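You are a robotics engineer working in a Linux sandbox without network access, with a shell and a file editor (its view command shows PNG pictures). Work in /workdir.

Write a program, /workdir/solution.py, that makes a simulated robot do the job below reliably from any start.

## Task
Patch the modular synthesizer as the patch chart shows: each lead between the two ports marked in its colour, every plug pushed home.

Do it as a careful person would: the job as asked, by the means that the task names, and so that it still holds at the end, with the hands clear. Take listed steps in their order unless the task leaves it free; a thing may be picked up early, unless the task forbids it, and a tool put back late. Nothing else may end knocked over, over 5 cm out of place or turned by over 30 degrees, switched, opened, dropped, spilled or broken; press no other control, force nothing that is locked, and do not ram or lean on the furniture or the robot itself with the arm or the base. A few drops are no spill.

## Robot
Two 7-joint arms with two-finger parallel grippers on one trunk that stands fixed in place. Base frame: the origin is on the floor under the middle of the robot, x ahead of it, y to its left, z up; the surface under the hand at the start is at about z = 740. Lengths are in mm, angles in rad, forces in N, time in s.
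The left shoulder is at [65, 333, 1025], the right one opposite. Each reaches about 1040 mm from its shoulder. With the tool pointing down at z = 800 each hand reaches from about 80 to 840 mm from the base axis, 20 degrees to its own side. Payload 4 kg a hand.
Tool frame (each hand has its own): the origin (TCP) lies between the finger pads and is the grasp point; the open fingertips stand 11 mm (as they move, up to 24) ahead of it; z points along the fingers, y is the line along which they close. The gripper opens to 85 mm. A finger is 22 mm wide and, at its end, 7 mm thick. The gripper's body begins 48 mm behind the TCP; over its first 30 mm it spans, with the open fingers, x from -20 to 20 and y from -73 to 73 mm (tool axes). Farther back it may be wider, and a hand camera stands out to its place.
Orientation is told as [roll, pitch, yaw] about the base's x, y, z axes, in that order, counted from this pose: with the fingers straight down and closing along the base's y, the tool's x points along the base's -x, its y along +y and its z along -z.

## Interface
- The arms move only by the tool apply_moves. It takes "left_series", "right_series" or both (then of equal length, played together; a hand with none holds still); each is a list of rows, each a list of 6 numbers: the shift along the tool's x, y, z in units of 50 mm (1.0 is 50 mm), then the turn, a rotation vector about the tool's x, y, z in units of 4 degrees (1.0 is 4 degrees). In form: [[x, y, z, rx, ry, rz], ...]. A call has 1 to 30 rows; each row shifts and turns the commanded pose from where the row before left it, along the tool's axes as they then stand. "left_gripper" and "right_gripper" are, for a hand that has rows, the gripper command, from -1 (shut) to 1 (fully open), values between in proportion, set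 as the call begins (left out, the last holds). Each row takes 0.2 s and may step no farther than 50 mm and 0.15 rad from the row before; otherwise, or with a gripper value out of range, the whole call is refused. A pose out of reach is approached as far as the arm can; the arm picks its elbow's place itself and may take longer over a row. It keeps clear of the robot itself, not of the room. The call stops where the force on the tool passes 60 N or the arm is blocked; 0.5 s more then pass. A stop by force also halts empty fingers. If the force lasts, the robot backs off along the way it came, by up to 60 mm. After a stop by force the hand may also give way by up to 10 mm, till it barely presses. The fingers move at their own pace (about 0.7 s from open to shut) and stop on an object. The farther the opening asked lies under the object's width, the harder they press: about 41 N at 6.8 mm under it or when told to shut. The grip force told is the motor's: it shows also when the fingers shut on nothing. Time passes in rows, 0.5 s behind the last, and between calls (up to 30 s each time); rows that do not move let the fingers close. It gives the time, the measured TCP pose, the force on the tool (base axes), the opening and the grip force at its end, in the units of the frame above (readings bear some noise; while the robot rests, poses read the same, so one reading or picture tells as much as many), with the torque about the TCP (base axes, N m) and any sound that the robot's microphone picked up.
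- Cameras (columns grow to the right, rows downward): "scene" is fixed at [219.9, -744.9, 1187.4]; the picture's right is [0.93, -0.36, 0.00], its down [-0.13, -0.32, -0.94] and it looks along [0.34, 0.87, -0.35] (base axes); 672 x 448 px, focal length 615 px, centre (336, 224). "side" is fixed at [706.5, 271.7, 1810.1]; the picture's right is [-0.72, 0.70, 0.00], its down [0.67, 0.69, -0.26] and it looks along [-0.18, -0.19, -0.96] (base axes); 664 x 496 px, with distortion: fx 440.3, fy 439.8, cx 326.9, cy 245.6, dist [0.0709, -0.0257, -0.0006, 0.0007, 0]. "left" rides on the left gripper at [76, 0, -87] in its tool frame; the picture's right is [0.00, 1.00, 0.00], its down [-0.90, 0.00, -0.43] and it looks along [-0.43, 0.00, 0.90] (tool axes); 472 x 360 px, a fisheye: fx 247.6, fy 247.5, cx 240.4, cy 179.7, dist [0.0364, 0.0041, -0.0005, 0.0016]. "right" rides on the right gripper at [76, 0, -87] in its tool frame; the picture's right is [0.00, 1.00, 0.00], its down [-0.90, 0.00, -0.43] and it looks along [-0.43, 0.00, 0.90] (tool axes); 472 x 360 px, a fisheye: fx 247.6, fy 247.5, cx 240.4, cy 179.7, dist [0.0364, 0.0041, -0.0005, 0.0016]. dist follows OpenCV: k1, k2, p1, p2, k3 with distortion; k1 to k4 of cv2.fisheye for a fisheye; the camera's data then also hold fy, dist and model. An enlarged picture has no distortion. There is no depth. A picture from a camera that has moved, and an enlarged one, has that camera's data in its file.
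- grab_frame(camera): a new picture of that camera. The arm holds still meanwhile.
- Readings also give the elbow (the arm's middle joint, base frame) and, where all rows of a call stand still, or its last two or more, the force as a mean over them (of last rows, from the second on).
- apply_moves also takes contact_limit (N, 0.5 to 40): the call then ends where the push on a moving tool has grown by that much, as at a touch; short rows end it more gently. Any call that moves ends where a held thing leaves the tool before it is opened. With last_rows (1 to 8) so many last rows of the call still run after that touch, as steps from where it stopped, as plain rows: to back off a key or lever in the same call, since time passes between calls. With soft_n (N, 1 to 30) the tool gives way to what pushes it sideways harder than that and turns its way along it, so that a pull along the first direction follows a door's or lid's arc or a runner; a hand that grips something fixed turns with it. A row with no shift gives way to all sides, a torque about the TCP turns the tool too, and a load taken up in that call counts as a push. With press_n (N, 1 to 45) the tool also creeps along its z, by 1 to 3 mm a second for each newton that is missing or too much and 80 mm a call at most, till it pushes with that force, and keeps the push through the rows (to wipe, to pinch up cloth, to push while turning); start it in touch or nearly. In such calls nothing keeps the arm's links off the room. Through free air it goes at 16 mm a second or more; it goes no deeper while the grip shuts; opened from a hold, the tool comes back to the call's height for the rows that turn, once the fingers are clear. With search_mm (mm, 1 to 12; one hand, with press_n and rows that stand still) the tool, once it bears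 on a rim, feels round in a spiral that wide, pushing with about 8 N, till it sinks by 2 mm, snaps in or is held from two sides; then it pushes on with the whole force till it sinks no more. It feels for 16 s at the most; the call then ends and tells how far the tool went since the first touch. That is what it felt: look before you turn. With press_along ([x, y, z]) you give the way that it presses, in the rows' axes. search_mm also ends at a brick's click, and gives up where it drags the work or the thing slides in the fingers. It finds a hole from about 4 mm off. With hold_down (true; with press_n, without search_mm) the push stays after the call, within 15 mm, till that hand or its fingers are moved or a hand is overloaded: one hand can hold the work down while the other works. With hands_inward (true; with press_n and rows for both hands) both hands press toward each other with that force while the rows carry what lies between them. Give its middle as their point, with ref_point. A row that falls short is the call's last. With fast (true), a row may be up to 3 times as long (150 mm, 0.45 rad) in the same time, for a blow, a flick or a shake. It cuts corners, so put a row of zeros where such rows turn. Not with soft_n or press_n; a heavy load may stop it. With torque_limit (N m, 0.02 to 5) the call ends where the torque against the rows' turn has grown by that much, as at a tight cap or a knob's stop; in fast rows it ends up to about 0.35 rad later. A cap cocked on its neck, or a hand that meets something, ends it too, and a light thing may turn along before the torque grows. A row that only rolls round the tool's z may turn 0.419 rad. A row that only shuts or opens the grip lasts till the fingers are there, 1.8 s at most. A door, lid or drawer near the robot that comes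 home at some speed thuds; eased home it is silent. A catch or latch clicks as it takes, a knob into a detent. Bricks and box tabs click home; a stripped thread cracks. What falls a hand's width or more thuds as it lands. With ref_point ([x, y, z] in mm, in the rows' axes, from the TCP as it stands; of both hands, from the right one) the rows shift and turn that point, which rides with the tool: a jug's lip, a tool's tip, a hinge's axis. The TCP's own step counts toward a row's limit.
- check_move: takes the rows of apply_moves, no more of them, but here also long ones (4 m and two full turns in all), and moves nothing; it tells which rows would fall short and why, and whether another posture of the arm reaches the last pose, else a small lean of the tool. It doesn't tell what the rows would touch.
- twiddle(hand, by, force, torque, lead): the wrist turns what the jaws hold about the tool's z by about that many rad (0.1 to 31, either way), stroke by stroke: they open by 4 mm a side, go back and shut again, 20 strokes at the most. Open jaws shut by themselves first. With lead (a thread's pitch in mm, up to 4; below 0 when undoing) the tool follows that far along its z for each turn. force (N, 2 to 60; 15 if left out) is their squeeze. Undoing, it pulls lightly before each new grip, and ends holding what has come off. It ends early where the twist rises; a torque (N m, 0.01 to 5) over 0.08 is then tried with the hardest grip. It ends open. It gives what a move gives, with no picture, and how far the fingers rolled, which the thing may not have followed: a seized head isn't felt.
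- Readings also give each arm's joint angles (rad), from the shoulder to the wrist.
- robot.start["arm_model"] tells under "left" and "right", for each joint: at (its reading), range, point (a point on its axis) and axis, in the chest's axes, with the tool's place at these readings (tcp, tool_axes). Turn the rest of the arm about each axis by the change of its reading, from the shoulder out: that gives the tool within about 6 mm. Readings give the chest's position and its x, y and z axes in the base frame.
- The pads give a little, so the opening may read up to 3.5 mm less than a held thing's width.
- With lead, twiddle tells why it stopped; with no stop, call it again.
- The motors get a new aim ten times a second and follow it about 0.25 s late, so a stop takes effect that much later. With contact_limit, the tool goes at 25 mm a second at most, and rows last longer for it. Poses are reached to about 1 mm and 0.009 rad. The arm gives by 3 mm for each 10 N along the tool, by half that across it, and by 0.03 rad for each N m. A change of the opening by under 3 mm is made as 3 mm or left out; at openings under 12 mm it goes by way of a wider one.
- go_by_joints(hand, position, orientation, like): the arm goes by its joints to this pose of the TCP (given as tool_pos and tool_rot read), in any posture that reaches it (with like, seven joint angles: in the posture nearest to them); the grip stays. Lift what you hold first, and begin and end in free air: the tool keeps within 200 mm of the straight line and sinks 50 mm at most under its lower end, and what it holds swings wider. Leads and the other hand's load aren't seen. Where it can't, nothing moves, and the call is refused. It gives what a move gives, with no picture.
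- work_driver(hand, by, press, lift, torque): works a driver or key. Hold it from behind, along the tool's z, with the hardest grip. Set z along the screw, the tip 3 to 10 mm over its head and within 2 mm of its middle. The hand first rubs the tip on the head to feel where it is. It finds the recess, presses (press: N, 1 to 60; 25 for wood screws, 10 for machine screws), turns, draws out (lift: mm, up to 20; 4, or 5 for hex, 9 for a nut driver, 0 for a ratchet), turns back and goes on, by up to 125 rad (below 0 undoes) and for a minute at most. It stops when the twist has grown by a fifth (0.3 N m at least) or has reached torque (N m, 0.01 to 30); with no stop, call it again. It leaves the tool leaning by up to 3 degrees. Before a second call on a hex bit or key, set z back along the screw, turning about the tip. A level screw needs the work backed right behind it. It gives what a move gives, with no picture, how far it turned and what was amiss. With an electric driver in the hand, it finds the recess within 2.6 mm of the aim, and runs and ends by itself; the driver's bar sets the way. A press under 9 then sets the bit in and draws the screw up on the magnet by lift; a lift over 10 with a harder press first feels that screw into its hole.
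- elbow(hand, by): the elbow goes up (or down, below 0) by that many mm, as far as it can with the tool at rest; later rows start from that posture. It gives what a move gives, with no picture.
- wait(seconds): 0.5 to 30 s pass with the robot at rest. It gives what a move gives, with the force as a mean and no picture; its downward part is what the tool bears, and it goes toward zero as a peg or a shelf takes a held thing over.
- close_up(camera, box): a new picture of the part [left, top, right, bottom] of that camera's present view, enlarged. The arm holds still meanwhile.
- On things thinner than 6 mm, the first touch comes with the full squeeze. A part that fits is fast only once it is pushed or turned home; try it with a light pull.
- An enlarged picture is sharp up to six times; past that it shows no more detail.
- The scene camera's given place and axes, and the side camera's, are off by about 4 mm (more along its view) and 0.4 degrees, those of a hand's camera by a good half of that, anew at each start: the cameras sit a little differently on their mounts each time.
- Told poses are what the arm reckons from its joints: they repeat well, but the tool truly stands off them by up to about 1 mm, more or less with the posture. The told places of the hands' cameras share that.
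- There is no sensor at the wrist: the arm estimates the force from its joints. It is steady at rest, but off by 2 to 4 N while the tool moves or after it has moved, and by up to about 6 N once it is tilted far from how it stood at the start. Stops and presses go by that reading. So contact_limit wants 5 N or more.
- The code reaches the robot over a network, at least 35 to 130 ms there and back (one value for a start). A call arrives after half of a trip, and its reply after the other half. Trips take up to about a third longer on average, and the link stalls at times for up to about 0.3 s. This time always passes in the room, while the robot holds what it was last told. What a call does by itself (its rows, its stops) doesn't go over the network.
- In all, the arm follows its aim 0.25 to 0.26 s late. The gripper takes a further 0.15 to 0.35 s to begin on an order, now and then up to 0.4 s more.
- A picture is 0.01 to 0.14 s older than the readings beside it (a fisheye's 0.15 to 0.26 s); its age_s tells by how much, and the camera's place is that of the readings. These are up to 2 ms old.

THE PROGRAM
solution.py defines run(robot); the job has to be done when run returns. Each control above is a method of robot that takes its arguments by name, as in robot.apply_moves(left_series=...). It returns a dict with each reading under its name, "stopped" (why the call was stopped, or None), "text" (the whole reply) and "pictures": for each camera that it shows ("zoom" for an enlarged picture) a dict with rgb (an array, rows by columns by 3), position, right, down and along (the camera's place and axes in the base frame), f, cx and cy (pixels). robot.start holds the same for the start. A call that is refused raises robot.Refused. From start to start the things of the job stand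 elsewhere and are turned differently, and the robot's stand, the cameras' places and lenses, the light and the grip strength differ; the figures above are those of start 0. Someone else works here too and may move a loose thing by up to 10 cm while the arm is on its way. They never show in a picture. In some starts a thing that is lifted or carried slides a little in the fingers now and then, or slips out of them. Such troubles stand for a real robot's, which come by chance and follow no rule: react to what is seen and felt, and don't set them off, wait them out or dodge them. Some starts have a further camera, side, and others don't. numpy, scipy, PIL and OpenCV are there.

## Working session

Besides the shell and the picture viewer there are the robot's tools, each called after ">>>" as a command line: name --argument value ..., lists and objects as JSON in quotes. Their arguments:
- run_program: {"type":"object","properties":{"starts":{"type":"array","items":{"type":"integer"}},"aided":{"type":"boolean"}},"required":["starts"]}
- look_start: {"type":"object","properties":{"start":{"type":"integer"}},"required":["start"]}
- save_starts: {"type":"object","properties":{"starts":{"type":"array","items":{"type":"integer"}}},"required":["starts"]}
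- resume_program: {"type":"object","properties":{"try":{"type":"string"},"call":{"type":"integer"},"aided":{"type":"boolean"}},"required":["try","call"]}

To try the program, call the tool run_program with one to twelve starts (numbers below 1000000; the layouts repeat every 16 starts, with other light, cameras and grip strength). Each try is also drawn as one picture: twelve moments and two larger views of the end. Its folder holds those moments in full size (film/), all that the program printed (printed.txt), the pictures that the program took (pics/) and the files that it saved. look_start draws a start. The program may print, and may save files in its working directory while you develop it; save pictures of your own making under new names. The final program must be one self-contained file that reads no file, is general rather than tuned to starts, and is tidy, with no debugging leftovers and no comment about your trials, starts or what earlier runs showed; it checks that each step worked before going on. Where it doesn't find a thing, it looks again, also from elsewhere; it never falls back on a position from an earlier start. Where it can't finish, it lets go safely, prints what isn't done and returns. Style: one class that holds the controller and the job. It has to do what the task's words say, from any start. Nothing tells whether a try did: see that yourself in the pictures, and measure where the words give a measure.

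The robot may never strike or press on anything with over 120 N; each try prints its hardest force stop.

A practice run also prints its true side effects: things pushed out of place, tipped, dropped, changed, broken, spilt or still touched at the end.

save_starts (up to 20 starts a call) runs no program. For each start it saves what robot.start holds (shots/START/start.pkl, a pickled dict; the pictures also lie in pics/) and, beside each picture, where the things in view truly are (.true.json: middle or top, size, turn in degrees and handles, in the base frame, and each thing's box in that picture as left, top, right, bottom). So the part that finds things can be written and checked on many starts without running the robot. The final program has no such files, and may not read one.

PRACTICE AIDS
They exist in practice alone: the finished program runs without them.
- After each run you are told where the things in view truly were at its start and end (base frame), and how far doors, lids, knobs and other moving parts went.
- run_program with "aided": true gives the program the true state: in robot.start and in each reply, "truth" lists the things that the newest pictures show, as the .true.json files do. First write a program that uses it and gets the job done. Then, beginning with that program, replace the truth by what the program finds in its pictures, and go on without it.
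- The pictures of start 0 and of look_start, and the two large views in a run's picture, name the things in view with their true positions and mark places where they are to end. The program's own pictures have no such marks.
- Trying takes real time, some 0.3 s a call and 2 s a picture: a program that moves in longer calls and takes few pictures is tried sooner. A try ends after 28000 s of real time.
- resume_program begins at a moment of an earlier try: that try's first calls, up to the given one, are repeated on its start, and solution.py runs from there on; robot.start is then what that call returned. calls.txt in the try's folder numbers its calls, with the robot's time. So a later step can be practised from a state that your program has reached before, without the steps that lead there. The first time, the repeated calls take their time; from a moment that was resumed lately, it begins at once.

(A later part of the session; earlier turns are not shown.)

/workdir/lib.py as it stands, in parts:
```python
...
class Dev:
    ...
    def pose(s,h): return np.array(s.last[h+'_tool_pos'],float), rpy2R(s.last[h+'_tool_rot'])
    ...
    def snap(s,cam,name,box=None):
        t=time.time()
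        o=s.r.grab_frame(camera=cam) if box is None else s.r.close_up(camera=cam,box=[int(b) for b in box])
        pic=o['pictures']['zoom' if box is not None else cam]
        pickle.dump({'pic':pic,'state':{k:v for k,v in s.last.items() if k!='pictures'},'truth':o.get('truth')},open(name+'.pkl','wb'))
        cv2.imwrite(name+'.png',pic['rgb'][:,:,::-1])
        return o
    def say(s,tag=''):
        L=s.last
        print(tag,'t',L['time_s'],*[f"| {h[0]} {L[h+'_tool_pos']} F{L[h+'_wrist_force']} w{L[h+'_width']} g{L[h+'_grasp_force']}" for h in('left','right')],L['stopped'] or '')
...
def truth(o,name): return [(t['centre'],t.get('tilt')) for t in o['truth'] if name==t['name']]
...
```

>>> run_program --starts '[0,9]' --aided true

```text
start 0: the program ran to its end; ended at 210 s after 96 calls; force stops 0; side effects: none; picture: runs/018_start0/film.png
truly, at the start (base frame, mm): red lead middle [454.0, 420.0, 742.0]; red plug middle [481.0, 329.0, 744.0], turned 65.0 degrees; red plug middle [516.0, 348.0, 744.0], turned 172.0 degrees; yellow lead middle [516.0, -204.0, 742.0]; yellow plug middle [447.0, -138.0, 744.0], turned -171.0 degrees; yellow plug middle [480.0, -116.0, 744.0], turned 61.0 degrees; blue lead middle [588.0, 416.0, 742.0]; blue plug middle [570.0, 322.0, 744.0], turned 38.0 degrees; blue plug middle [610.0, 323.0, 744.0], turned 145.0 degrees; green lead middle [624.0, -214.0, 742.0]; green plug middle [604.0, -120.0, 744.0], turned 155.0 degrees; green plug middle [644.0, -120.0, 744.0], turned 27.0 degrees; orange lead middle [664.0, 402.0, 742.0]; orange plug middle [644.0, 309.0, 744.0], turned 43.0 degrees; orange plug middle [684.0, 309.0, 744.0], turned 136.0 degrees; purple lead middle [750.0, -247.0, 742.0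]
truly, at the end (base frame, mm): red lead middle [659.0, 182.0, 872.0]; red plug middle [626.0, 212.0, 801.0], turned -174.0 degrees; red plug middle [619.0, 164.0, 801.0], turned 157.0 degrees; yellow lead middle [516.0, -204.0, 742.0]; yellow plug middle [447.0, -138.0, 744.0], turned -171.0 degrees; yellow plug middle [480.0, -116.0, 744.0], turned 61.0 degrees; blue lead middle [588.0, 416.0, 742.0]; blue plug middle [570.0, 322.0, 744.0], turned 38.0 degrees; blue plug middle [610.0, 323.0, 744.0], turned 145.0 degrees; green lead middle [624.0, -214.0, 742.0]; green plug middle [604.0, -120.0, 744.0], turned 155.0 degrees; green plug middle [644.0, -120.0, 744.0], turned 27.0 degrees; orange lead middle [664.0, 402.0, 742.0]; orange plug middle [644.0, 309.0, 744.0], turned 43.0 degrees; orange plug middle [684.0, 309.0, 744.0], turned 136.0 degrees; purple lead middle [750.0, -247.0, 742.0]
red lead: the red plug does not hang still
seated 2 sim 209.5 real 422

start 9: the program ran to its end; ended at 218 s after 103 calls; force stops 0; side effects: ms red b is still touched; picture: runs/018_start9/film.png
truly, at the start (base frame, mm): red lead middle [543.0, 526.0, 742.0]; red plug middle [539.0, 430.0, 744.0], turned 46.0 degrees; red plug middle [579.0, 437.0, 744.0], turned 154.0 degrees; yellow lead middle [605.0, -53.0, 745.0]; yellow plug middle [543.0, 18.0, 744.0], turned 34.0 degrees; yellow plug middle [578.0, 37.0, 744.0], turned 32.0 degrees; blue lead middle [491.0, 377.0, 742.0]; blue plug middle [514.0, 284.0, 744.0], turned 62.0 degrees; blue plug middle [550.0, 302.0, 744.0], turned 170.0 degrees; green lead middle [636.0, -157.0, 742.0]; green plug middle [654.0, -64.0, 744.0], turned 121.0 degrees; green plug middle [691.0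, -80.0, 744.0], turned -2.0 degrees; orange lead middle [698.0, 501.0, 742.0]; orange plug middle [688.0, 406.0, 744.0], turned 27.0 degrees; orange plug middle [728.0, 411.0, 744.0], turned 162.0 degrees; purple lead middle [797.0, -117.0, 742.0]
truly, at the end (base frame, mm): red lead middle [751.0, 288.0, 887.0]; red plug middle [716.0, 305.0, 801.0], turned -161.0 degrees; red plug middle [717.0, 257.0, 827.0], turned 169.0 degrees; yellow lead middle [605.0, -53.0, 745.0]; yellow plug middle [543.0, 18.0, 744.0], turned 34.0 degrees; yellow plug middle [578.0, 37.0, 744.0], turned 32.0 degrees; blue lead middle [491.0, 377.0, 742.0]; blue plug middle [514.0, 284.0, 744.0], turned 62.0 degrees; blue plug middle [550.0, 302.0, 744.0], turned 170.0 degrees; green lead middle [636.0, -157.0, 742.0]; green plug middle [654.0, -64.0, 744.0], turned 121.0 degrees; green plug middle [691.0, -80.0, 744.0], turned -2.0 degrees; orange lead middle [698.0, 501.0, 742.0]; orange plug middle [688.0, 406.0, 744.0], turned 27.0 degrees; orange plug middle [728.0, 411.0, 744.0], turned 162.0 degrees; purple lead middle [797.0, -117.0, 742.0]
red lead: the red plug does not hang still
red lead: the red plug stayed 4 mm short of home
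red lead: the red plug stayed 3 mm short of home
red lead: the red plug stayed 3 mm short of home
seated 1 sim 217.9 real 495
```

```bash
cd /workdir && cut -c1-330 runs/018_start0/log.txt
```

```text
1 t1 apply |l n3 [ 450.   300.4 1080. ] w85.1 F[ 1.  1. -1.] q[ 1.   0.4  1.3  1.6 -0.4  1.5 -2.8] el[ 153.  202. 1415.] |r n3 [ 449.6 -150.2 1080.3] w85.1 F[-1.  3. -2.] q[ 0.1  0.3 -0.4  1.4  0.1  1.4  2.6] el[ 187. -321. 1426.] 
2 t14 go_by |r n0 [ 380.1 -150.3  980.1] w85.1 F[-0.  2. -0.] q[ 0.5  0.2  0.8  2.3  2.1 -1.1 -0.8] el[ 148. -289. 1434.] 
3 close_up {'camera': 'right', 'box': [128, 200, 351, 295]}
## calib right True [-1.9 -1.4  1.6]
4 t23 go_by |l n0 [379.6 149.6 980.1] w85.1 F[ 4. -0. -1.] q[ 0.5  0.2  0.8  2.3  2.  -1.1 -0.8] el[ 147.  286. 1434.] 
5 close_up {'camera': 'left', 'box': [128, 199, 351, 293]}
## calib left True [-1.  -0.6 -2.6]
6 t25 apply |r n6 [ 399.6 -259.7 1050. ] w85.1 F[ 0.  2. -1.] q[ 0.6  0.1  0.8  1.9  2.8 -1.2 -1.5] el[  86. -320. 1445.] 
7 t28 apply |l n10 [450.2 190.2 999.6] w85.1 F[ 2. -2.  1.] q[ 0.7 -0.1  0.5  2.4  2.3 -0.1 -2.1] el[  46.  351. 1445.] MARGIN j4 0.14 
8 grab_frame {'camera': 'left'}
9 t33 apply |l n3 [437.3 127.7 978.5] w85.1 F[ 2. -1.  1.] q[-1.3 -0.6 -1.4  2.3  2.  -0.5 -2.3] el[ -17.  114. 1378.] 
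10 grab_frame {'camera': 'left'}
11 close_up {'camera': 'left', 'box': [117, 71, 367, 186]}
## panel [571.7  96.5 785.7] -8.9 [0.3 0.1]
12 t37 apply |l n6 [521.8 126.8 996.3] w85.1 F[ 3. -2.  0.] q[-2.  -0.4 -2.6  2.4  2.5  0.7 -3.1] el[ 113.  183. 1416.] MARGIN j7 -0.01 
13 grab_frame {'camera': 'left'}
14 close_up {'camera': 'left', 'box': [128, 25, 344, 145]}
15 t39 apply |l n3 [ 538.4  151.1 1006. ] w85.1 F[ 3. -2.  0.] q[-2.7 -0.3 -3.1  2.5  2.9  0.7 -3.1] el[ 151.  262. 1430.] MARGIN j7 -0.01 
16 grab_frame {'camera': 'left'}
17 close_up {'camera': 'left', 'box': [112, 28, 332, 162]}
18 t40 apply |r n3 [ 449.9 -229.9 1069.1] w39.6 F[ 0.  0. -1.] q[ 0.6  0.2  0.8  1.7  2.7 -1.3 -1.5] el[ 131. -287. 1437.] 
19 t56 go_by |l n0 [ 541.8  331.8 1020.4] w85.1 F[-1.  0.  1.] q[ 0.5  0.5  0.8  1.4  2.8 -1.4  1.9] el[ 247.  242. 1391.] 
20 grab_frame {'camera': 'left'}
## lying red 290 0.81 [511.1 347.1 740.9] err [-4.2 -2.2 -3.1] tilt 90; 0.79 [475.6 327.8 740.9] err [-4.7 -2.6 -3.1] tilt 90;
21 close_up {'camera': 'left', 'box': [158, 49, 281, 165]}
## lying red 60 0.92 [512.3 345.6 740.9] err [-3.  -3.7 -3.1] tilt 90; 0.91 [476.8 326.3 740.9] err [-3.5 -4.  -3.1] tilt 90;
## lying blue 290 0.64 [566.4 320.7 740.9] err [-3.6 -2.8 -3.1] tilt 90; 0.62 [607.2 321.3 740.9] err [-2.8 -3.2 -3.1] tilt 90;
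22 close_up {'camera': 'left', 'box': [196, 67, 318, 180]}
## lying blue 60 0.92 [607.9 320.4 740.9] err [-2.  -4.1 -3.1] tilt 90; 0.92 [567.5 319.4 740.9] err [-2.5 -4.1 -3.1] tilt 90;
## lying orange 290 0.77 [641.5 307.2 740.9] err [-2.5 -3.3 -3.1] tilt 90; 0.74 [682.  308.  740.9] err [-2.  -2.5 -3.1] tilt 90;
23 close_up {'camera': 'left', 'box': [246, 75, 363, 187]}
## lying orange 60 0.92 [642.3 305.8 740.9] err [-1.7 -4.7 -3.1] tilt 90; 0.92 [682.7 305.7 740.9] err [-1.3 -4.8 -3.1] tilt 90;
## lying black 290 0.72 [728.4 353.  740.9] no truth; 0.69 [767.9 361.5 740.9] no truth;
24 close_up {'camera': 'left', 'box': [301, 47, 412, 164]}
## lying black 60 0.81 [729.1 352.4 740.9] no truth; 0.73 [768.6 360.3 740.9] no truth;
25 t61 apply |l n29 [ 497.4  325.5 1044.8] w40.0 F[-0. -1.  0.] q[-0.3  0.2 -0.2  1.6  3.1 -1.1  3.1] el[ 144.  359. 1436.] MARGIN j7 -0.01 
26 t74 go_by |l n0 [ 449.8  321.9 1069.5] w40.0 F[ 0. -3. -0.] q[ 0.7  0.3  1.2  1.7  2.6 -1.5 -1.1] el[ 171.  251. 1423.] 
27 t83 go_by |r n0 [ 541.5 -138.1 1020.3] w39.6 F[-0.  2.  1.] q[ 0.8  0.6  0.7  1.3  2.8 -1.4  1.5] el[ 232. -174. 1376.] 
28 grab_frame {'camera': 'right'}
## lying yellow 290 0.75 [ 480.4 -116.   740.9] err [-0.4  1.2 -3.1] tilt 90; 0.73 [ 447.  -138.5  740.9] err [-0.9  0.7 -3.1] tilt 90;
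29 close_up {'camera': 'right', 'box': [221, 75, 340, 187]}
## lying yellow 60 0.93 [ 445.9 -137.6  740.9] err [-2.   1.6 -3.1] tilt 90; 0.92 [ 479.2 -114.7  740.9] err [-1.6  2.5 -3.1] tilt 90;
## lying green 290 0.74 [ 645.1 -120.3  740.9] err [ 1.1  1.2 -3.1] tilt 90; 0.72 [ 604.7 -120.3  740.9] err [ 0.7  1.2 -3.1] tilt 90;
30 close_up {'camera': 'right', 'box': [115, 72, 232, 185]}
## lying green 60 0.92 [ 644.2 -118.6  740.9] err [ 0.2  2.9 -3.1] tilt 90; 0.92 [ 603.7 -119.   740.9] err [-0.4  2.5 -3.1] tilt 90;
## lying purple 290 0.84 [ 741.5 -152.5  740.9] no truth; 0.78 [ 703.8 -166.9  740.9] no truth;
31 close_up {'camera': 'right', 'box': [63, 54, 172, 169]}
## lying purple 60 0.95 [ 702.3 -164.4  740.9] no truth; 0.95 [ 740.5 -151.   740.9] no truth;
## order ['red', 'yellow', 'blue', 'purple', 'orange', 'green', 'black'] {'red': [(0, 0), (1, 0)], 'yellow': [(0, 1), (2, 0)], 'blue': [(1, 1), (3, 0)], 'green': [(2, 1), (4, 1)], 'purple': [(3, 1), (5, 1)], 'orange': [(3, 2), (4, 0)], 'black': [(4, 2), (5, 0)]}
## STEP red {'left': None, 'right': None}
32 t89 apply |r n29 [ 487.6 -190.1 1050. ] w39.6 F[-1.  1. -2.] q[ 0.1  0.2 -0.2  1.6  3.1 -1.1  3.1] el[ 146. -331. 1437.] MARGIN j5 -0.01 
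33 t102 go_by |r n0 [ 449.9 -230.4 1069.7] w39.6 F[-1.  2. -1.] q[ 1.   0.3  1.3  1.7  2.5 -1.5 -1.3] el[ 143. -224. 1424.] 
34 t111 go_by |l n0 [ 476.9  326.3 1030.1] w40.0 F[ 1. -0.  1.] q[ 0.7  0.4  1.   1.6  2.8 -1.3  1.4] el[ 186.  234. 1415.] 
35 t112 apply |l n6 [476.1 327.1 862.1] w20.7 F[0. 0. 1.] q[ 0.6  0.6  0.9  1.9  2.6 -0.9  1.6] el[ 265.  202. 1369.] 
36 close_up {'camera': 'left', 'box': [138, 41, 351, 245]}
## lying red 60 0.90 [514.7 344.4 740.9] err [-0.6 -4.9 -3.1] tilt 90; 0.90 [478.8 324.9 740.9] err [-1.5 -5.4 -3.1] tilt 90;
37 t114 apply |l n6 [478.8 324.7 771.3] w20.7 F[ 0. -1. -2.] q[ 0.5  0.8  0.7  2.   2.4 -0.7  1.8] el[ 325.  204. 1326.] 
38 t116 apply |l n12 [479.1 324.7 766.1] w20.7 F[ 1. -1. -0.] q[ 0.5  0.8  0.7  2.   2.4 -0.7  1.8] el[ 329.  205. 1323.] stopped in row 5 (left hand): the force on the tool changed by as much as was asked; the commanded pose now lies on the row's line, as far along as the tool got
39 t117 apply |l n8 [479.2 324.7 766. ] w20.7 F[ 1. -1. -1.] q[ 0.5  0.8  0.7  2.   2.4 -0.7  1.8] el[ 329.  205. 1323.] stopped in row 3 (left hand): the force on the tool changed by as much as was asked; the commanded pose now lies on the row's line, as far along as the tool got
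40 t119 apply |l n8 [479.3 324.8 766. ] w20.7 F[ 0. -1. -0.] q[ 0.5  0.8  0.7  2.   2.4 -0.7  1.8] el[ 329.  205. 1323.] stopped in row 3 (left hand): the force on the tool changed by as much as was asked; the commanded pose now lies on the row's line, as far along as the tool got
41 t120 apply |l n2 [479.2 324.7 768.4] w20.7 F[-0.  1. -1.] q[ 0.5  0.8  0.7  2.   2.4 -0.7  1.8] el[ 326.  202. 1324.] 
42 t121 apply |l n1 [479.  324.5 768. ] w8.9 F[ 0.  0. -1.] q[ 0.5  0.8  0.7  2.   2.4 -0.7  1.8] el[ 326.  203. 1325.] 
43 t123 apply |l n6 [478.7 325.2 812.9] w8.9 F[ 1.  0. -1.] q[ 0.5  0.7  0.7  1.9  2.5 -0.8  1.7] el[ 298.  205. 1349.] 
44 t126 apply |l n16 [ 479.4  324.3 1144.5] w8.9 F[0. 0. 0.] q[ 0.7  0.3  1.   1.3  2.9 -1.7  1.3] el[ 177.  247. 1420.] 
45 t128 apply |l n3 [ 419.9  300.4 1144.3] w8.9 F[ 0. -0.  1.] q[ 0.9  0.1  1.   1.4  3.  -1.6  1.1] el[ 107.  282. 1440.] MARGIN j5 0.03 
## STEP red {'left': 'across', 'right': None}
46 t137 go_by |l n0 [ 400.    85.4 1165.2] w8.9 F[-1.  0. -0.] q[ 1.3  0.3  1.   1.2  2.8 -1.8 -1.9] el[ 110.  192. 1419.] 
47 t140 go_by |r n0 [ 400.4 -170.   935.4] w39.6 F[-1.  2.  1.] q[-0.   0.5  0.3  2.2  2.  -1.3 -0.4] el[ 268. -337. 1390.] 
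48 t142 apply |r n5 [ 354.1 -103.3  854.6] w39.6 F[-0.  3. -1.] q[ 0.1  0.7  0.2  2.4  1.7 -1.1 -0.1] el[ 329. -314. 1348.] 
49 close_up {'camera': 'right', 'box': [234, 0, 414, 150]}
50 t143 apply |r n4 [ 445.3 -103.   855.2] w39.6 F[-1.  2. -3.] q[ 0.1  0.7  0.2  2.1  1.8 -1.1 -0.4] el[ 347. -305. 1332.] 
51 close_up {'camera': 'right', 'box': [66, 0, 246, 151]}
## dangling [393.8   0.8 868.7] lean [-2.8  2.5] 0.89 err [-0.2  0.9  0.2] tilt 4
52 t145 apply |r n5 [395.6 -45.7 906.8] w39.6 F[-1.  2. -2.] q[ 0.2  0.6  0.2  2.2  1.7 -1.1 -0.5] el[ 294. -288. 1372.] 
53 close_up {'camera': 'right', 'box': [184, 139, 289, 239]}
54 t147 apply |r n5 [394.3 -12.6 885.5] w39.6 F[-0.  1. -1.] q[ 0.3  0.6  0.1  2.2  1.6 -1.  -0.4] el[ 306. -267. 1360.] 
55 t148 apply |r n1 [394.3 -12.7 885.5] w8.9 F[-0.  1. -1.] q[ 0.3  0.6  0.1  2.2  1.6 -1.  -0.4] el[ 306. -267. 1360.] 
## STEP red {'left': 'across', 'right': 'upright'}
56 t150 apply |l n8 [ 399.8  124.6 1015.1] w8.9 F[ 3. -1. -1.] q[ 0.7  0.3  0.8  2.   2.2 -1.3 -1. ] el[ 150.  268. 1431.] |r n8 [ 400.3  -58.1 1005.7] w8.9 F[-2.  2. -2.] q[ 0.2  0.3  0.2  2.1  1.9 -1.1 -0.8] el[ 191. -303. 1424.] 
57 t152 apply |l n7 [400.7  64.5 899.9] w8.9 F[ 3. -1. -0.] q[ 0.7  0.5  0.7  2.2  1.9 -1.1 -0.7] el[ 226.  204. 1390.] |r n7 [ 399.7  -57.6 1074.3] w8.9 F[-0.  1. -2.] q[ 0.3  0.2  0.2  2.   2.1 -1.2 -1.1] el[ 142. -314. 1437.] 
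58 t154 apply |l n1 [400.6  64.8 899.4] w40.3 F[ 3. -1. -0.] q[ 0.7  0.5  0.7  2.2  1.9 -1.1 -0.7] el[ 224.  203. 1391.] 
59 t155 apply |l n4 [399.9 119.5 885.1] w40.3 F[ 3. -2. -1.] q[ 0.3  0.7  0.6  2.2  1.8 -1.4 -0.3] el[ 320.  254. 1347.] 
## STEP red {'left': None, 'right': 'upright'}
60 t156 apply |l n3 [354.3 103.1 854.6] w40.3 F[ 2. -1.  0.] q[ 0.3  0.8  0.6  2.4  1.7 -1.3 -0.1] el[ 338.  241. 1328.] 
61 close_up {'camera': 'left', 'box': [65, 0, 244, 151]}
62 t158 apply |l n4 [445.8 103.4 855.6] w40.3 F[ 3. -1. -2.] q[ 0.3  0.8  0.6  2.1  1.7 -1.4 -0.3] el[ 351.  236. 1314.] 
63 close_up {'camera': 'left', 'box': [235, 0, 414, 150]}
64 t159 apply |l n5 [329.4 152.4 855.3] w40.3 F[ 2. -2. -2.] q[ 0.2  0.8  0.6  2.4  1.8 -1.4  0.1] el[ 349.  279. 1327.] MARGIN j4 0.09 
65 close_up {'camera': 'left', 'box': [47, 0, 288, 153]}
66 t161 apply |l n5 [470.5 152.2 854.8] w40.3 F[ 4. -3. -1.] q[ 0.2  0.8  0.6  2.   1.8 -1.5 -0.3] el[ 372.  264. 1300.] 
67 close_up {'camera': 'left', 'box': [192, 0, 424, 154]}
## dangling [404.7  -9.1 866.5] lean [6.  1.7] 0.63 err [-2.1 -2.   6. ] tilt 7
68 t163 apply |l n8 [400.3  35.7 908. ] w40.3 F[ 2. -2. -1.] q[ 0.6  0.6  0.6  2.3  1.6 -1.2 -0.3] el[ 258.  212. 1377.] 
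69 close_up {'camera': 'left', 'box': [181, 137, 286, 235]}
## TROUBLE the red plug does not hang still
## STEP red {'left': None, 'right': 'upright'}
70 t165 apply |l n4 [355.1 102.6 854.7] w40.3 F[ 4. -2.  1.] q[ 0.3  0.8  0.6  2.4  1.7 -1.3 -0.1] el[ 337.  240. 1329.] MARGIN j4 0.15 
71 close_up {'camera': 'left', 'box': [68, 0, 247, 150]}
72 t166 apply |l n3 [445.4 102.8 854.8] w40.3 F[ 2. -2. -2.] q[ 0.3  0.8  0.6  2.1  1.7 -1.4 -0.3] el[ 352.  233. 1312.] 
73 close_up {'camera': 'left', 'box': [234, 0, 414, 150]}
## dangling [398.1  -5.  866.2] lean [ 0.2 -5.5] 0.83 err [-2.9 -2.2  4.7] tilt 6
74 t168 apply |l n5 [397.9  43.9 902.6] w40.3 F[ 4. -2. -1.] q[ 0.4  0.7  0.5  2.2  1.6 -1.4 -0.3] el[ 307.  221. 1348.] 
75 close_up {'camera': 'left', 'box': [187, 137, 292, 239]}
76 t170 apply |l n6 [397.9   9.4 881.5] w40.3 F[ 3. -1. -2.] q[ 0.5  0.7  0.5  2.2  1.5 -1.3 -0.3] el[ 312.  197. 1334.] 
77 t171 apply |l n1 [398.    9.5 881.6] w8.9 F[ 3. -1. -2.] q[ 0.5  0.7  0.5  2.2  1.5 -1.3 -0.3] el[ 312.  198. 1334.] 
## STEP red {'left': 'upright', 'right': 'upright'}
78 t173 apply |l n7 [449.5  74.5 950.8] w8.9 F[ 2. -2. -0.] q[ 0.7  0.4  0.6  2.4  1.2 -0.9 -0.6] el[ 179.  242. 1419.] MARGIN j4 0.08 |r n7 [449.5 -75.3 949.3] w8.9 F[0. 4. 1.] q[ 0.4  0.3  0.3  2.4  1.1 -0.8 -0.5] el[ 188. -281. 1423.] MARGIN j4 0.09 
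79 t176 apply |l n9 [545.1 236.6 940.5] w8.9 F[ 4. -1.  2.] q[ 0.6  0.4  0.8  2.5  0.7 -0.8 -0.6] el[ 208.  227. 1405.] MARGIN j4 0.05 |r n9 [541.9  72.5 889.8] w8.9 F[ 1.  0. -2.] q[ 1.5  0.8  0.8  2.  -0.2 -0.2 -0.6] el[  94.  -20. 1307.] 
80 close_up {'camera': 'left', 'box': [218, 162, 382, 289]}
## register left (0, 0) 9.7 [626.3 206.3 793.7] [-0.4  0.5]
## azimuth -10 held err [-0.6 -3.6  4.1] tilt 1
81 t179 apply |l n12 [613.8 210.3 845. ] w8.9 F[-0. -1. -1.] q[ 0.6  0.8  0.7  2.3  0.5 -1.  -0.6] el[ 322.  158. 1306.] 
82 t182 apply |l n5 [613.5 212.7 823.7] w8.9 F[ 3. -4.  2.] q[ 0.6  0.9  0.7  2.3  0.5 -1.1 -0.6] el[ 342.  152. 1281.] the left tool went since the first touch: [-0.3, 1.1, -13.0] / heard: snap / stopped in row 5 (left hand): it sank and bears again, or is held from two sides; the commanded pose is now the measured one
83 t184 wait 
## press 0.0 off [-0.6  2.2  0.2]
84 t185 apply |l n1 [613.4 212.7 823.7] w19.6 F[ 2. -4.  2.] q[ 0.6  0.9  0.7  2.3  0.5 -1.1 -0.6] el[ 342.  152. 1281.] 
85 t186 apply |l n3 [586.1 220.1 858. ] w19.6 F[ 2. -1.  0.] q[ 0.6  0.8  0.7  2.4  0.6 -1.  -0.6] el[ 310.  168. 1322.] MARGIN j4 0.13 
86 t188 apply |l n8 [548.5 234.  929.7] w19.6 F[ 1. -2.  1.] q[ 0.6  0.5  0.8  2.5  0.7 -0.8 -0.6] el[ 222.  221. 1398.] MARGIN j4 0.06 
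87 t192 apply |l n13 [ 450.6  319.  1070.3] w40.3 F[0. 1. 0.] q[ 0.5  0.2  0.9  1.6  2.6 -1.5 -1.2] el[ 156.  285. 1432.] 
## STEP red {'left': None, 'right': 'upright'}
88 t194 apply |r n5 [535.9 157.8 898.8] w8.9 F[ 1.  1. -0.] q[ 1.7  1.1  1.1  1.6 -0.1  0.4 -1.1] el[  23.   44. 1215.] 
89 close_up {'camera': 'right', 'box': [143, 157, 404, 296]}
## register right (1, 0) 7.3 [619.3 165.  790.1] [ 0.1 -0. ]
## azimuth 10 held err [-0.2  1.   0.3] tilt 2
90 t196 apply |r n9 [606.6 163.8 841.8] w8.9 F[-2.  0. -2.] q[ 1.5  1.2  1.   1.4 -0.1  0.3 -1.1] el[  93.   64. 1169.] 
91 t200 apply |r n5 [605.4 165.2 819.9] w8.9 F[-1.  1. -1.] q[ 1.5  1.3  1.   1.4 -0.2  0.3 -1.1] el[  89.   72. 1146.] the right tool went since the first touch: [-0.7, 0.6, -12.9] / heard: snap / stopped in row 5 (right hand): it sank and bears again, or is held from two sides; the commanded pose is now the measured one
92 t201 wait 
## press 0.0 off [-1.   0.6 -0. ]
93 t202 apply |r n1 [605.4 165.2 819.9] w19.6 F[-1.  1. -2.] q[ 1.5  1.3  1.   1.4 -0.2  0.3 -1.1] el[  89.   72. 1146.] 
94 t204 apply |r n3 [576.3 163.7 854.2] w19.6 F[-1.  2. -1.] q[ 1.6  1.2  1.   1.5 -0.1  0.3 -1.1] el[  64.   61. 1181.] 
95 t205 apply |r n4 [536.9 162.2 895.5] w19.6 F[ 0.  1. -2.] q[ 1.7  1.1  1.1  1.5 -0.1  0.4 -1.1] el[  26.   44. 1214.] 
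96 t210 apply |r n15 [ 450.  -229.1 1071. ] w40.3 F[-0.  2. -2.] q[-0.5  0.2 -0.6  1.6 -0.2  1.2  1.3] el[ 130. -374. 1437.] 
```

```bash
cd /workdir && grep -n "##\|MARGIN\|stopped\|heard" runs/018_start9/log.txt | cut -c1-420 | tail -42
```

```text
43:## lying green 290 0.77 [691.1 -82.8 745.1] err [ 0.7 -1.4  1.1] tilt 90;
45:## lying green 60 0.92 [690.8 -81.1 745.1] err [0.4 0.3 1.1] tilt 90; 0.78 [654.2 -65.1 745.1] err [0.8 0.3 1.1] tilt 90;
46:## lying purple 290 0.80 [737.8 -46.  745.1] no truth; 0.77 [773.  -27.3 745.1] no truth;
48:## lying purple 60 0.92 [736.6 -44.5 745.1] no truth; 0.92 [772.1 -26.  745.1] no truth;
49:## order ['red', 'yellow', 'blue', 'purple', 'orange', 'green', 'black'] {'red': [(0, 0), (1, 0)], 'yellow': [(0, 1), (2, 0)], 'blue': [(1, 1), (3, 0)], 'green': [(2, 1), (4, 1)], 'purple': [(3, 1), (5, 1)], 'orange': [(3, 2), (4, 0)], 'black': [(4, 2), (5, 0)]}
50:## STEP red {'left': None, 'right': None}
51:32 t79 apply |r n29 [ 533.6 -157.9 1050.2] w39.6 F[ 0. -1. -1.] q[ 0.1  0.3 -0.2  1.5  3.1 -1.1  3.1] el[ 191. -325. 1425.] MARGIN j5 -0.01 
56:## lying red 60 0.90 [578.9 439.2 745.1] err [0.2 0.7 1.1] tilt 90; 0.90 [539.7 432.1 745.1] err [1.  0.6 1.1] tilt 90;
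58:38 t108 apply |l n12 [540.4 432.1 763.9] w20.9 F[ 0. -0.  3.] q[ 0.2  0.9  0.6  1.7  2.5 -0.8  2.2] el[ 377.  284. 1297.] stopped in row 11 (left hand): the force on the tool changed by as much as was asked; the commanded pose now lies on the row's line, as far along as the tool got
63:43 t118 apply |l n8 [ 420.   299.2 1144.8] w8.9 F[0. 1. 1.] q[ 0.7  0.1  0.8  1.4  3.1 -1.6  1.4] el[ 106.  299. 1442.] MARGIN j5 -0.01 
64:## STEP red {'left': 'across', 'right': None}
71:## dangling [389.    5.8 868.3] lean [-2.9  2.2] 0.9 err [-0.1  0.9 -1.2] tilt 4
76:## STEP red {'left': 'across', 'right': 'upright'}
81:## STEP red {'left': None, 'right': 'upright'}
86:## dangling [400.6  12.8 866.7] lean [ 1.2 -2.9] 0.68 err [3.6 7.7 2.3] tilt 4
89:## TROUBLE the red plug does not hang still
90:## STEP red {'left': None, 'right': 'upright'}
95:## dangling [395.9   1.7 863.9] lean [ 0.3 -5.1] 0.79 err [-0.1  0.5  0.4] tilt 5
100:## STEP red {'left': 'upright', 'right': 'upright'}
101:72 t160 apply |l n7 [449.7  75.3 950.1] w8.9 F[1. 2. 1.] q[ 0.7  0.4  0.6  2.4  1.2 -0.9 -0.6] el[ 181.  241. 1418.] MARGIN j4 0.09 |r n7 [449.8 -74.8 949.9] w8.9 F[ 1. -2. -0.] q[ 0.4  0.3  0.3  2.4  1.1 -0.8 -0.5] el[ 188. -281. 1423.] MARGIN j4 0.09 
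104:## register left (0, 0) 0.5 [717.1 304.6 789.7] [-0.   0.2]
105:## azimuth -10 held err [-1.   0.2  0.8] tilt 1
107:76 t171 apply |l n5 [702.2 306.9 819.7] w8.9 F[3. 2. 4.] q[ 0.4  1.   0.7  2.1  0.5 -0.9 -0.7] el[ 380.  197. 1263.] the left tool went since the first touch: [-2.3, 0.6, -13.9] / heard: snap / stopped in row 5 (left hand): it sank and bears again, or is held from two sides; the commanded pose is now the measured one
109:## press 0.0 off [-2.2  0.5  0.2]
114:## STEP red {'left': None, 'right': 'upright'}
117:## register right (1, 0) 2.2 [717.  258.3 790. ] [-0.1 -0.2]
118:## azimuth 10 held err [ 1.8 -0.2  0.3] tilt 1
120:85 t190 apply |r n5 [704.4 253.9 824.1] w8.9 F[-1.  0.  2.] q[ 1.3  1.4  0.9  0.9 -0.2  0.3 -0.9] el[ 195.   59. 1110.] the right tool went since the first touch: [0.0, -2.6, -8.7] / stopped in row 5 (right hand): it sank and bears again, or is held from two sides; the commanded pose is now the measured one
122:## press 4.3 off [-0.  -1.8  4.3]
124:## TROUBLE the red plug stayed 4 mm short of home
127:## STEP red {'left': None, 'right': 'upright'}
130:## register right (1, 0) 1.0 [717.7 257.6 790. ] [-0.1 -0.1]
131:## azimuth 10 held err [ 1.6  0.3 -0.4] tilt 1
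133:93 t202 apply |r n5 [704.8 254.1 823.2] w8.9 F[1. 1. 3.] q[ 1.2  1.4  0.9  0.9 -0.2  0.4 -0.9] el[ 200.   57. 1111.] the right tool went since the first touch: [-0.8, -0.4, -7.4] / stopped in row 5 (right hand): it sank and bears again, or is held from two sides; the commanded pose is now the measured one
135:## press 3.4 off [-0.3 -0.9  3.4]
137:## TROUBLE the red plug stayed 3 mm short of home
140:## STEP red {'left': None, 'right': 'upright'}
143:## register right (1, 0) 0.6 [717.5 257.1 789.8] [-0.  -0.1]
144:## azimuth 10 held err [ 1.   0.3 -0.1] tilt 2
146:101 t215 apply |r n5 [704.8 254.5 822.8] w8.9 F[0. 1. 2.] q[ 1.2  1.4  0.9  0.9 -0.2  0.4 -0.9] el[ 201.   57. 1112.] the right tool went since the first touch: [-0.8, -0.1, -5.8] / stopped in row 5 (right hand): it sank and bears again, or is held from two sides; the commanded pose is now the measured one
148:## press 3.2 off [-0.1 -0.   3.2]
150:## TROUBLE the red plug stayed 3 mm short of home
```

View /workdir/runs/018_start0/film.png

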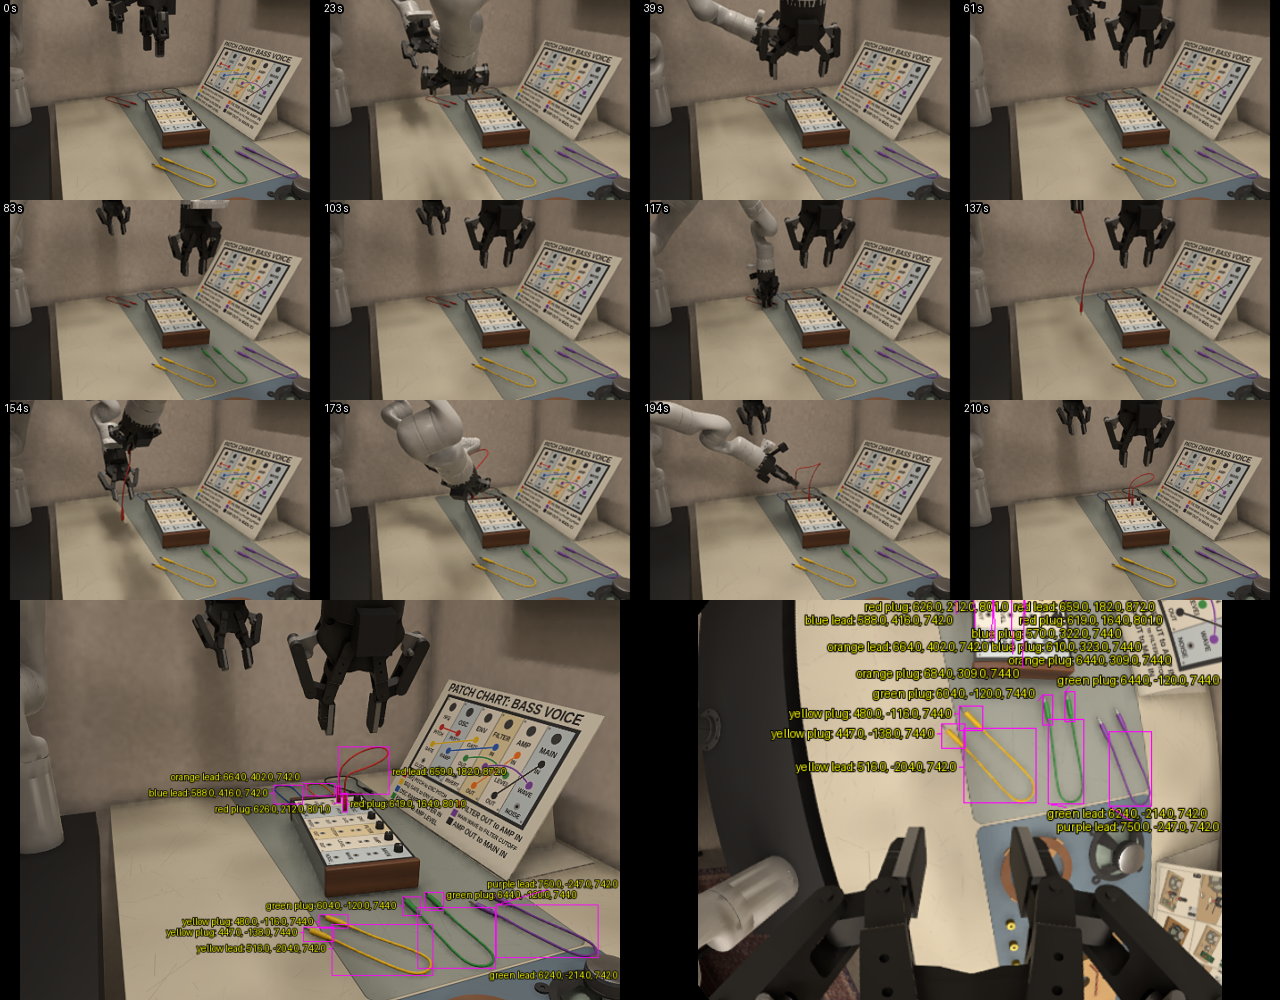

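```bash
cd /workdir && sed -n 82,88p runs/018_start9/calls.txt | cut -c1-200; cat lib.py > solution.py; cat >> solution.py <<'EOF'
def extra(o): return [l for l in o['text'].split('\n') if not l.startswith(('left','right','chest','time_s'))]
def run(robot):
    d=Dev(robot); d.say('start'); h='right'
    p,R=d.pose(h)
    for k in range(12):
        d.last=robot.apply_moves(right_series=[[*(R.T@-Z*(1.5 if k<3 else 1)/50),0,0,0]]+[[0]*6]*3); print(k,d.last['right_tool_pos'],d.last['right_wrist_force'],d.last['right_moment'],d.last['right_width'],extra(d.last))
        if 'snap' in d.last['text'] or abs(d.last['right_wrist_force'][2])>38: break
EOF
```

```text
82 181.6 s apply_moves
83 181.7 s close_up
84 184.1 s apply_moves
85 189.7 s apply_moves
86 191.0 s wait
87 192.6 s apply_moves
88 193.7 s apply_moves
```

>>> resume_program --try "018_start9" --call 86 --aided true

```text
start 9: the program ran to its end; ended at 207 s after 12 calls; force stops 0; side effects: ms red b is still touched; picture: runs/019_start9/film.png
truly, at the start (base frame, mm): red lead middle [543.0, 526.0, 742.0]; red plug middle [539.0, 430.0, 744.0], turned 46.0 degrees; red plug middle [579.0, 437.0, 744.0], turned 154.0 degrees; yellow lead middle [605.0, -53.0, 745.0]; yellow plug middle [543.0, 18.0, 744.0], turned 34.0 degrees; yellow plug middle [578.0, 37.0, 744.0], turned 32.0 degrees; blue lead middle [491.0, 377.0, 742.0]; blue plug middle [514.0, 284.0, 744.0], turned 62.0 degrees; blue plug middle [550.0, 302.0, 744.0], turned 170.0 degrees; green lead middle [636.0, -157.0, 742.0]; green plug middle [654.0, -64.0, 744.0], turned 121.0 degrees; green plug middle [691.0, -80.0, 744.0], turned -2.0 degrees; orange lead middle [698.0, 501.0, 742.0]; orange plug middle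 [688.0, 406.0, 744.0], turned 27.0 degrees; orange plug middle [728.0, 411.0, 744.0], turned 162.0 degrees; purple lead middle [797.0, -117.0, 742.0]
truly, at the end (base frame, mm): red lead middle [750.0, 283.0, 878.0]; red plug middle [716.0, 305.0, 801.0], turned -161.0 degrees; red plug middle [716.0, 257.0, 806.0], turned 169.0 degrees; yellow lead middle [605.0, -53.0, 745.0]; yellow plug middle [543.0, 18.0, 744.0], turned 34.0 degrees; yellow plug middle [578.0, 37.0, 744.0], turned 32.0 degrees; blue lead middle [491.0, 377.0, 742.0]; blue plug middle [514.0, 284.0, 744.0], turned 62.0 degrees; blue plug middle [550.0, 302.0, 744.0], turned 170.0 degrees; green lead middle [636.0, -157.0, 742.0]; green plug middle [654.0, -64.0, 744.0], turned 121.0 degrees; green plug middle [691.0, -80.0, 744.0], turned -2.0 degrees; orange lead middle [698.0, 501.0, 742.0]; orange plug middle [688.0, 406.0, 744.0], turned 27.0 degrees; orange plug middle [728.0, 411.0, 744.0], turned 162.0 degrees; purple lead middle [797.0, -117.0, 742.0]
start t 191.0 | l [451.0, 409.7, 1070.2] F[0.5, 2.4, 1.6] w39.6 g0.0 | r [704.3, 253.8, 824.0] F[-0.7, 0.3, 1.8] w8.9 g37.1 
0 [704.2, 253.8, 824.0] [-1.6, -0.6, 4.4] [0.03, 0.35, -0.16] 8.9 []
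1 [704.2, 253.8, 824.0] [-2.0, -1.0, 5.3] [0.02, 0.31, -0.15] 8.9 []
2 [704.2, 253.8, 824.0] [-2.6, -1.8, 7.4] [-0.01, 0.34, -0.17] 8.9 []
3 [704.2, 253.8, 824.0] [-3.0, -2.2, 8.4] [-0.01, 0.34, -0.16] 8.9 []
4 [704.2, 253.8, 824.0] [-3.4, -2.5, 9.3] [-0.04, 0.32, -0.19] 8.9 []
5 [704.1, 253.8, 823.9] [-3.8, -3.0, 10.4] [-0.05, 0.33, -0.17] 8.9 []
6 [704.1, 253.8, 823.9] [-4.2, -3.3, 11.4] [-0.05, 0.33, -0.18] 8.9 []
7 [704.2, 253.9, 823.9] [-6.2, -5.5, 13.0] [-0.11, 0.36, -0.16] 8.9 []
8 [704.2, 253.9, 823.9] [-6.1, -5.5, 13.1] [-0.1, 0.37, -0.17] 8.9 []
9 [704.2, 253.9, 823.9] [-7.8, -6.2, 15.2] [-0.13, 0.39, -0.17] 8.9 []
10 [704.2, 254.0, 823.9] [-7.8, -6.1, 15.2] [-0.14, 0.38, -0.16] 8.9 []
11 [704.2, 254.0, 823.9] [-8.4, -6.6, 16.3] [-0.16, 0.38, -0.2] 8.9 []
```

```bash
cd /workdir && cat lib.py > solution.py; cat >> solution.py <<'EOF'
def extra(o): return [l for l in o['text'].split('\n') if not l.startswith(('left','right','chest','time_s'))]
def run(robot):
    d=Dev(robot); d.say('start'); h='right'
    p,R=d.pose(h)
    def go(tag,n,**k):
        try: d.last=robot.apply_moves(right_series=[[0]*6]*n,press_along=(R.T@-Z).tolist(),**k)
        except robot.Refused as e: print(tag,'refused',e); return
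        print(tag,d.last['time_s'],d.last['right_tool_pos'],d.last['right_tool_rot'],d.last['right_wrist_force'],d.last['right_moment'],extra(d.last))
    go('both',5,press_n=22,soft_n=2,search_mm=5)
    for k in range(3):
        go('soft',6,press_n=22,soft_n=2)
        if 'snap' in d.last['text']: break
    d.last=robot.wait(seconds=1); d.say()
    d.last=robot.apply_moves(right_series=[[0]*6]*2); d.say()
EOF
```

```text
(no output)
```

>>> resume_program --try "018_start9" --call 86 --aided true

```text
start 9: the program ran to its end; ended at 206 s after 6 calls; force stops 0; side effects: ms red b is still touched; picture: runs/020_start9/film.png
truly, at the start (base frame, mm): red lead middle [543.0, 526.0, 742.0]; red plug middle [539.0, 430.0, 744.0], turned 46.0 degrees; red plug middle [579.0, 437.0, 744.0], turned 154.0 degrees; yellow lead middle [605.0, -53.0, 745.0]; yellow plug middle [543.0, 18.0, 744.0], turned 34.0 degrees; yellow plug middle [578.0, 37.0, 744.0], turned 32.0 degrees; blue lead middle [491.0, 377.0, 742.0]; blue plug middle [514.0, 284.0, 744.0], turned 62.0 degrees; blue plug middle [550.0, 302.0, 744.0], turned 170.0 degrees; green lead middle [636.0, -157.0, 742.0]; green plug middle [654.0, -64.0, 744.0], turned 121.0 degrees; green plug middle [691.0, -80.0, 744.0], turned -2.0 degrees; orange lead middle [698.0, 501.0, 742.0]; orange plug middle [688.0, 406.0, 744.0], turned 27.0 degrees; orange plug middle [728.0, 411.0, 744.0], turned 162.0 degrees; purple lead middle [797.0, -117.0, 742.0]
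truly, at the end (base frame, mm): red lead middle [749.0, 281.0, 878.0]; red plug middle [716.0, 305.0, 801.0], turned -161.0 degrees; red plug middle [716.0, 256.0, 806.0], turned 168.0 degrees; yellow lead middle [605.0, -53.0, 745.0]; yellow plug middle [543.0, 18.0, 744.0], turned 34.0 degrees; yellow plug middle [578.0, 37.0, 744.0], turned 32.0 degrees; blue lead middle [491.0, 377.0, 742.0]; blue plug middle [514.0, 284.0, 744.0], turned 62.0 degrees; blue plug middle [550.0, 302.0, 744.0], turned 170.0 degrees; green lead middle [636.0, -157.0, 742.0]; green plug middle [654.0, -64.0, 744.0], turned 121.0 degrees; green plug middle [691.0, -80.0, 744.0], turned -2.0 degrees; orange lead middle [698.0, 501.0, 742.0]; orange plug middle [688.0, 406.0, 744.0], turned 27.0 degrees; orange plug middle [728.0, 411.0, 744.0], turned 162.0 degrees; purple lead middle [797.0, -117.0, 742.0]
start t 191.0 | l [451.0, 409.7, 1070.2] F[0.5, 2.4, 1.6] w39.6 g0.0 | r [704.3, 253.8, 824.0] F[-0.7, 0.3, 1.8] w8.9 g37.1 
both 198.4 [703.5, 252.8, 823.8] [-0.065, 1.024, -2.995] [1.5, -0.1, 1.0] [0.13, 0.38, -0.18] ['the right tool went since the first touch: [-0.8, -1.0, -0.4]', 'stopped in row 5 (right hand): it sank and bears again, or is held from two sides; the commanded pose is now the measured one']
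soft 200.1 [703.1, 252.8, 823.5] [-0.064, 1.044, -2.997] [-3.3, -4.1, 19.5] [0.03, 0.32, -0.29] []
soft 201.9 [703.0, 252.7, 823.4] [-0.068, 1.049, -2.997] [-1.3, -2.9, 21.5] [0.03, 0.22, -0.3] []
soft 203.6 [703.0, 252.7, 823.4] [-0.068, 1.051, -2.999] [-1.3, -2.9, 21.6] [0.07, 0.19, -0.29] []
 t 205.2 | l [450.5, 409.5, 1070.5] F[0.6, 2.6, 1.9] w39.6 g0.1 | r [703.0, 252.7, 823.4] F[-1.2, -2.9, 21.6] w8.9 g37.1 
 t 206.1 | l [450.5, 409.5, 1070.6] F[0.5, 2.6, 1.9] w39.6 g0.1 | r [703.0, 252.7, 823.4] F[-1.2, -2.9, 21.6] w8.9 g37.1
```

```bash
cd /workdir && cat lib.py > solution.py; cat >> solution.py <<'EOF'
def extra(o): return [l for l in o['text'].split('\n') if not l.startswith(('left','right','chest','time_s'))]
def run(robot):
    d=Dev(robot); d.say('start'); h='right'
    p,R=d.pose(h)
    def show(tag):
        print(tag,d.last['time_s'],d.last['right_tool_pos'],d.last['right_tool_rot'],d.last['right_wrist_force'],d.last['right_moment'],extra(d.last))
    def pic(n):
        o=d.snap('right',n,[190,170,290,260]); print('   ',truth(o,'red plug'))
    def go(tag,n,**k):
        try: d.last=robot.apply_moves(right_series=[[0]*6]*n,press_along=(R.T@-Z).tolist(),**k)
        except robot.Refused as e: print(tag,'refused',e); return
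        show(tag)
    show('hover'); pic('a0')
    go('search10',5,press_n=10,search_mm=5); pic('a1')
    for f in (12,18,24,30,36):
        go('soft%d'%f,6,press_n=f,soft_n=2); pic('a%d'%f)
        if 'snap' in d.last['text']: break
EOF
```

```text
(no output)
```

>>> resume_program --try "018_start9" --call 84 --aided true

```text
start 9: the program ran to its end; ended at 199 s after 13 calls; force stops 0; side effects: ms red b is still touched; picture: runs/021_start9/film.png
truly, at the start (base frame, mm): red lead middle [543.0, 526.0, 742.0]; red plug middle [539.0, 430.0, 744.0], turned 46.0 degrees; red plug middle [579.0, 437.0, 744.0], turned 154.0 degrees; yellow lead middle [605.0, -53.0, 745.0]; yellow plug middle [543.0, 18.0, 744.0], turned 34.0 degrees; yellow plug middle [578.0, 37.0, 744.0], turned 32.0 degrees; blue lead middle [491.0, 377.0, 742.0]; blue plug middle [514.0, 284.0, 744.0], turned 62.0 degrees; blue plug middle [550.0, 302.0, 744.0], turned 170.0 degrees; green lead middle [636.0, -157.0, 742.0]; green plug middle [654.0, -64.0, 744.0], turned 121.0 degrees; green plug middle [691.0, -80.0, 744.0], turned -2.0 degrees; orange lead middle [698.0, 501.0, 742.0]; orange plug middle [688.0, 406.0, 744.0], turned 27.0 degrees; orange plug middle [728.0, 411.0, 744.0], turned 162.0 degrees; purple lead middle [797.0, -117.0, 742.0]
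truly, at the end (base frame, mm): red lead middle [752.0, 283.0, 874.0]; red plug middle [716.0, 305.0, 801.0], turned -161.0 degrees; red plug middle [717.0, 257.0, 800.0], turned 168.0 degrees; yellow lead middle [605.0, -53.0, 745.0]; yellow plug middle [543.0, 18.0, 744.0], turned 34.0 degrees; yellow plug middle [578.0, 37.0, 744.0], turned 32.0 degrees; blue lead middle [491.0, 377.0, 742.0]; blue plug middle [514.0, 284.0, 744.0], turned 62.0 degrees; blue plug middle [550.0, 302.0, 744.0], turned 170.0 degrees; green lead middle [636.0, -157.0, 742.0]; green plug middle [654.0, -64.0, 744.0], turned 121.0 degrees; green plug middle [691.0, -80.0, 744.0], turned -2.0 degrees; orange lead middle [698.0, 501.0, 742.0]; orange plug middle [688.0, 406.0, 744.0], turned 27.0 degrees; orange plug middle [728.0, 411.0, 744.0], turned 162.0 degrees; purple lead middle [797.0, -117.0, 742.0]
start t 184.1 | l [451.0, 409.8, 1070.3] F[1.2, 2.5, 0.8] w39.6 g0.1 | r [704.1, 255.5, 841.0] F[0.4, -0.5, 1.9] w8.9 g36.4 
hover 184.1 [704.1, 255.5, 841.0] [-0.011, 0.939, -2.946] [0.4, -0.5, 1.9] [0.06, 0.44, -0.24] []
    [([716.0, 305.0, 801.0], 1), ([715.0, 258.0, 823.0], 1)]
search10 189.6 [705.0, 254.7, 824.8] [0.021, 0.96, -2.927] [1.5, 0.5, 1.6] [0.16, 0.35, -0.11] ['the right tool went since the first touch: [0.8, -1.5, -8.0]', 'stopped in row 5 (right hand): it sank and bears again, or is held from two sides; the commanded pose is now the measured one']
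    [([716.0, 305.0, 801.0], 1), ([717.0, 257.0, 807.0], 3)]
soft12 191.4 [704.7, 254.6, 824.7] [0.016, 0.967, -2.93] [-1.4, -2.3, 11.6] [0.09, 0.39, -0.14] []
    [([716.0, 305.0, 801.0], 1), ([717.0, 257.0, 807.0], 3)]
soft18 193.2 [704.5, 254.6, 824.3] [0.009, 0.975, -2.934] [-1.5, -3.3, 16.5] [0.15, 0.23, -0.05] []
    [([716.0, 305.0, 801.0], 1), ([716.0, 257.0, 806.0], 3)]
soft24 195.0 [704.4, 253.9, 823.4] [0.002, 0.986, -2.939] [-1.1, -2.7, 23.9] [0.14, 0.14, -0.11] []
    [([716.0, 305.0, 801.0], 0), ([716.0, 257.0, 806.0], 4)]
soft30 196.8 [704.2, 253.7, 823.2] [-0.005, 0.995, -2.943] [-0.9, -2.2, 29.8] [0.07, 0.14, -0.22] []
    [([716.0, 305.0, 801.0], 0), ([716.0, 257.0, 806.0], 4)]
soft36 198.7 [705.0, 253.8, 817.0] [-0.009, 1.009, -2.943] [2.3, 1.0, 30.8] [0.12, -0.03, -0.16] ['heard: snap']
    [([716.0, 305.0, 801.0], 0), ([717.0, 257.0, 800.0], 1)]
```

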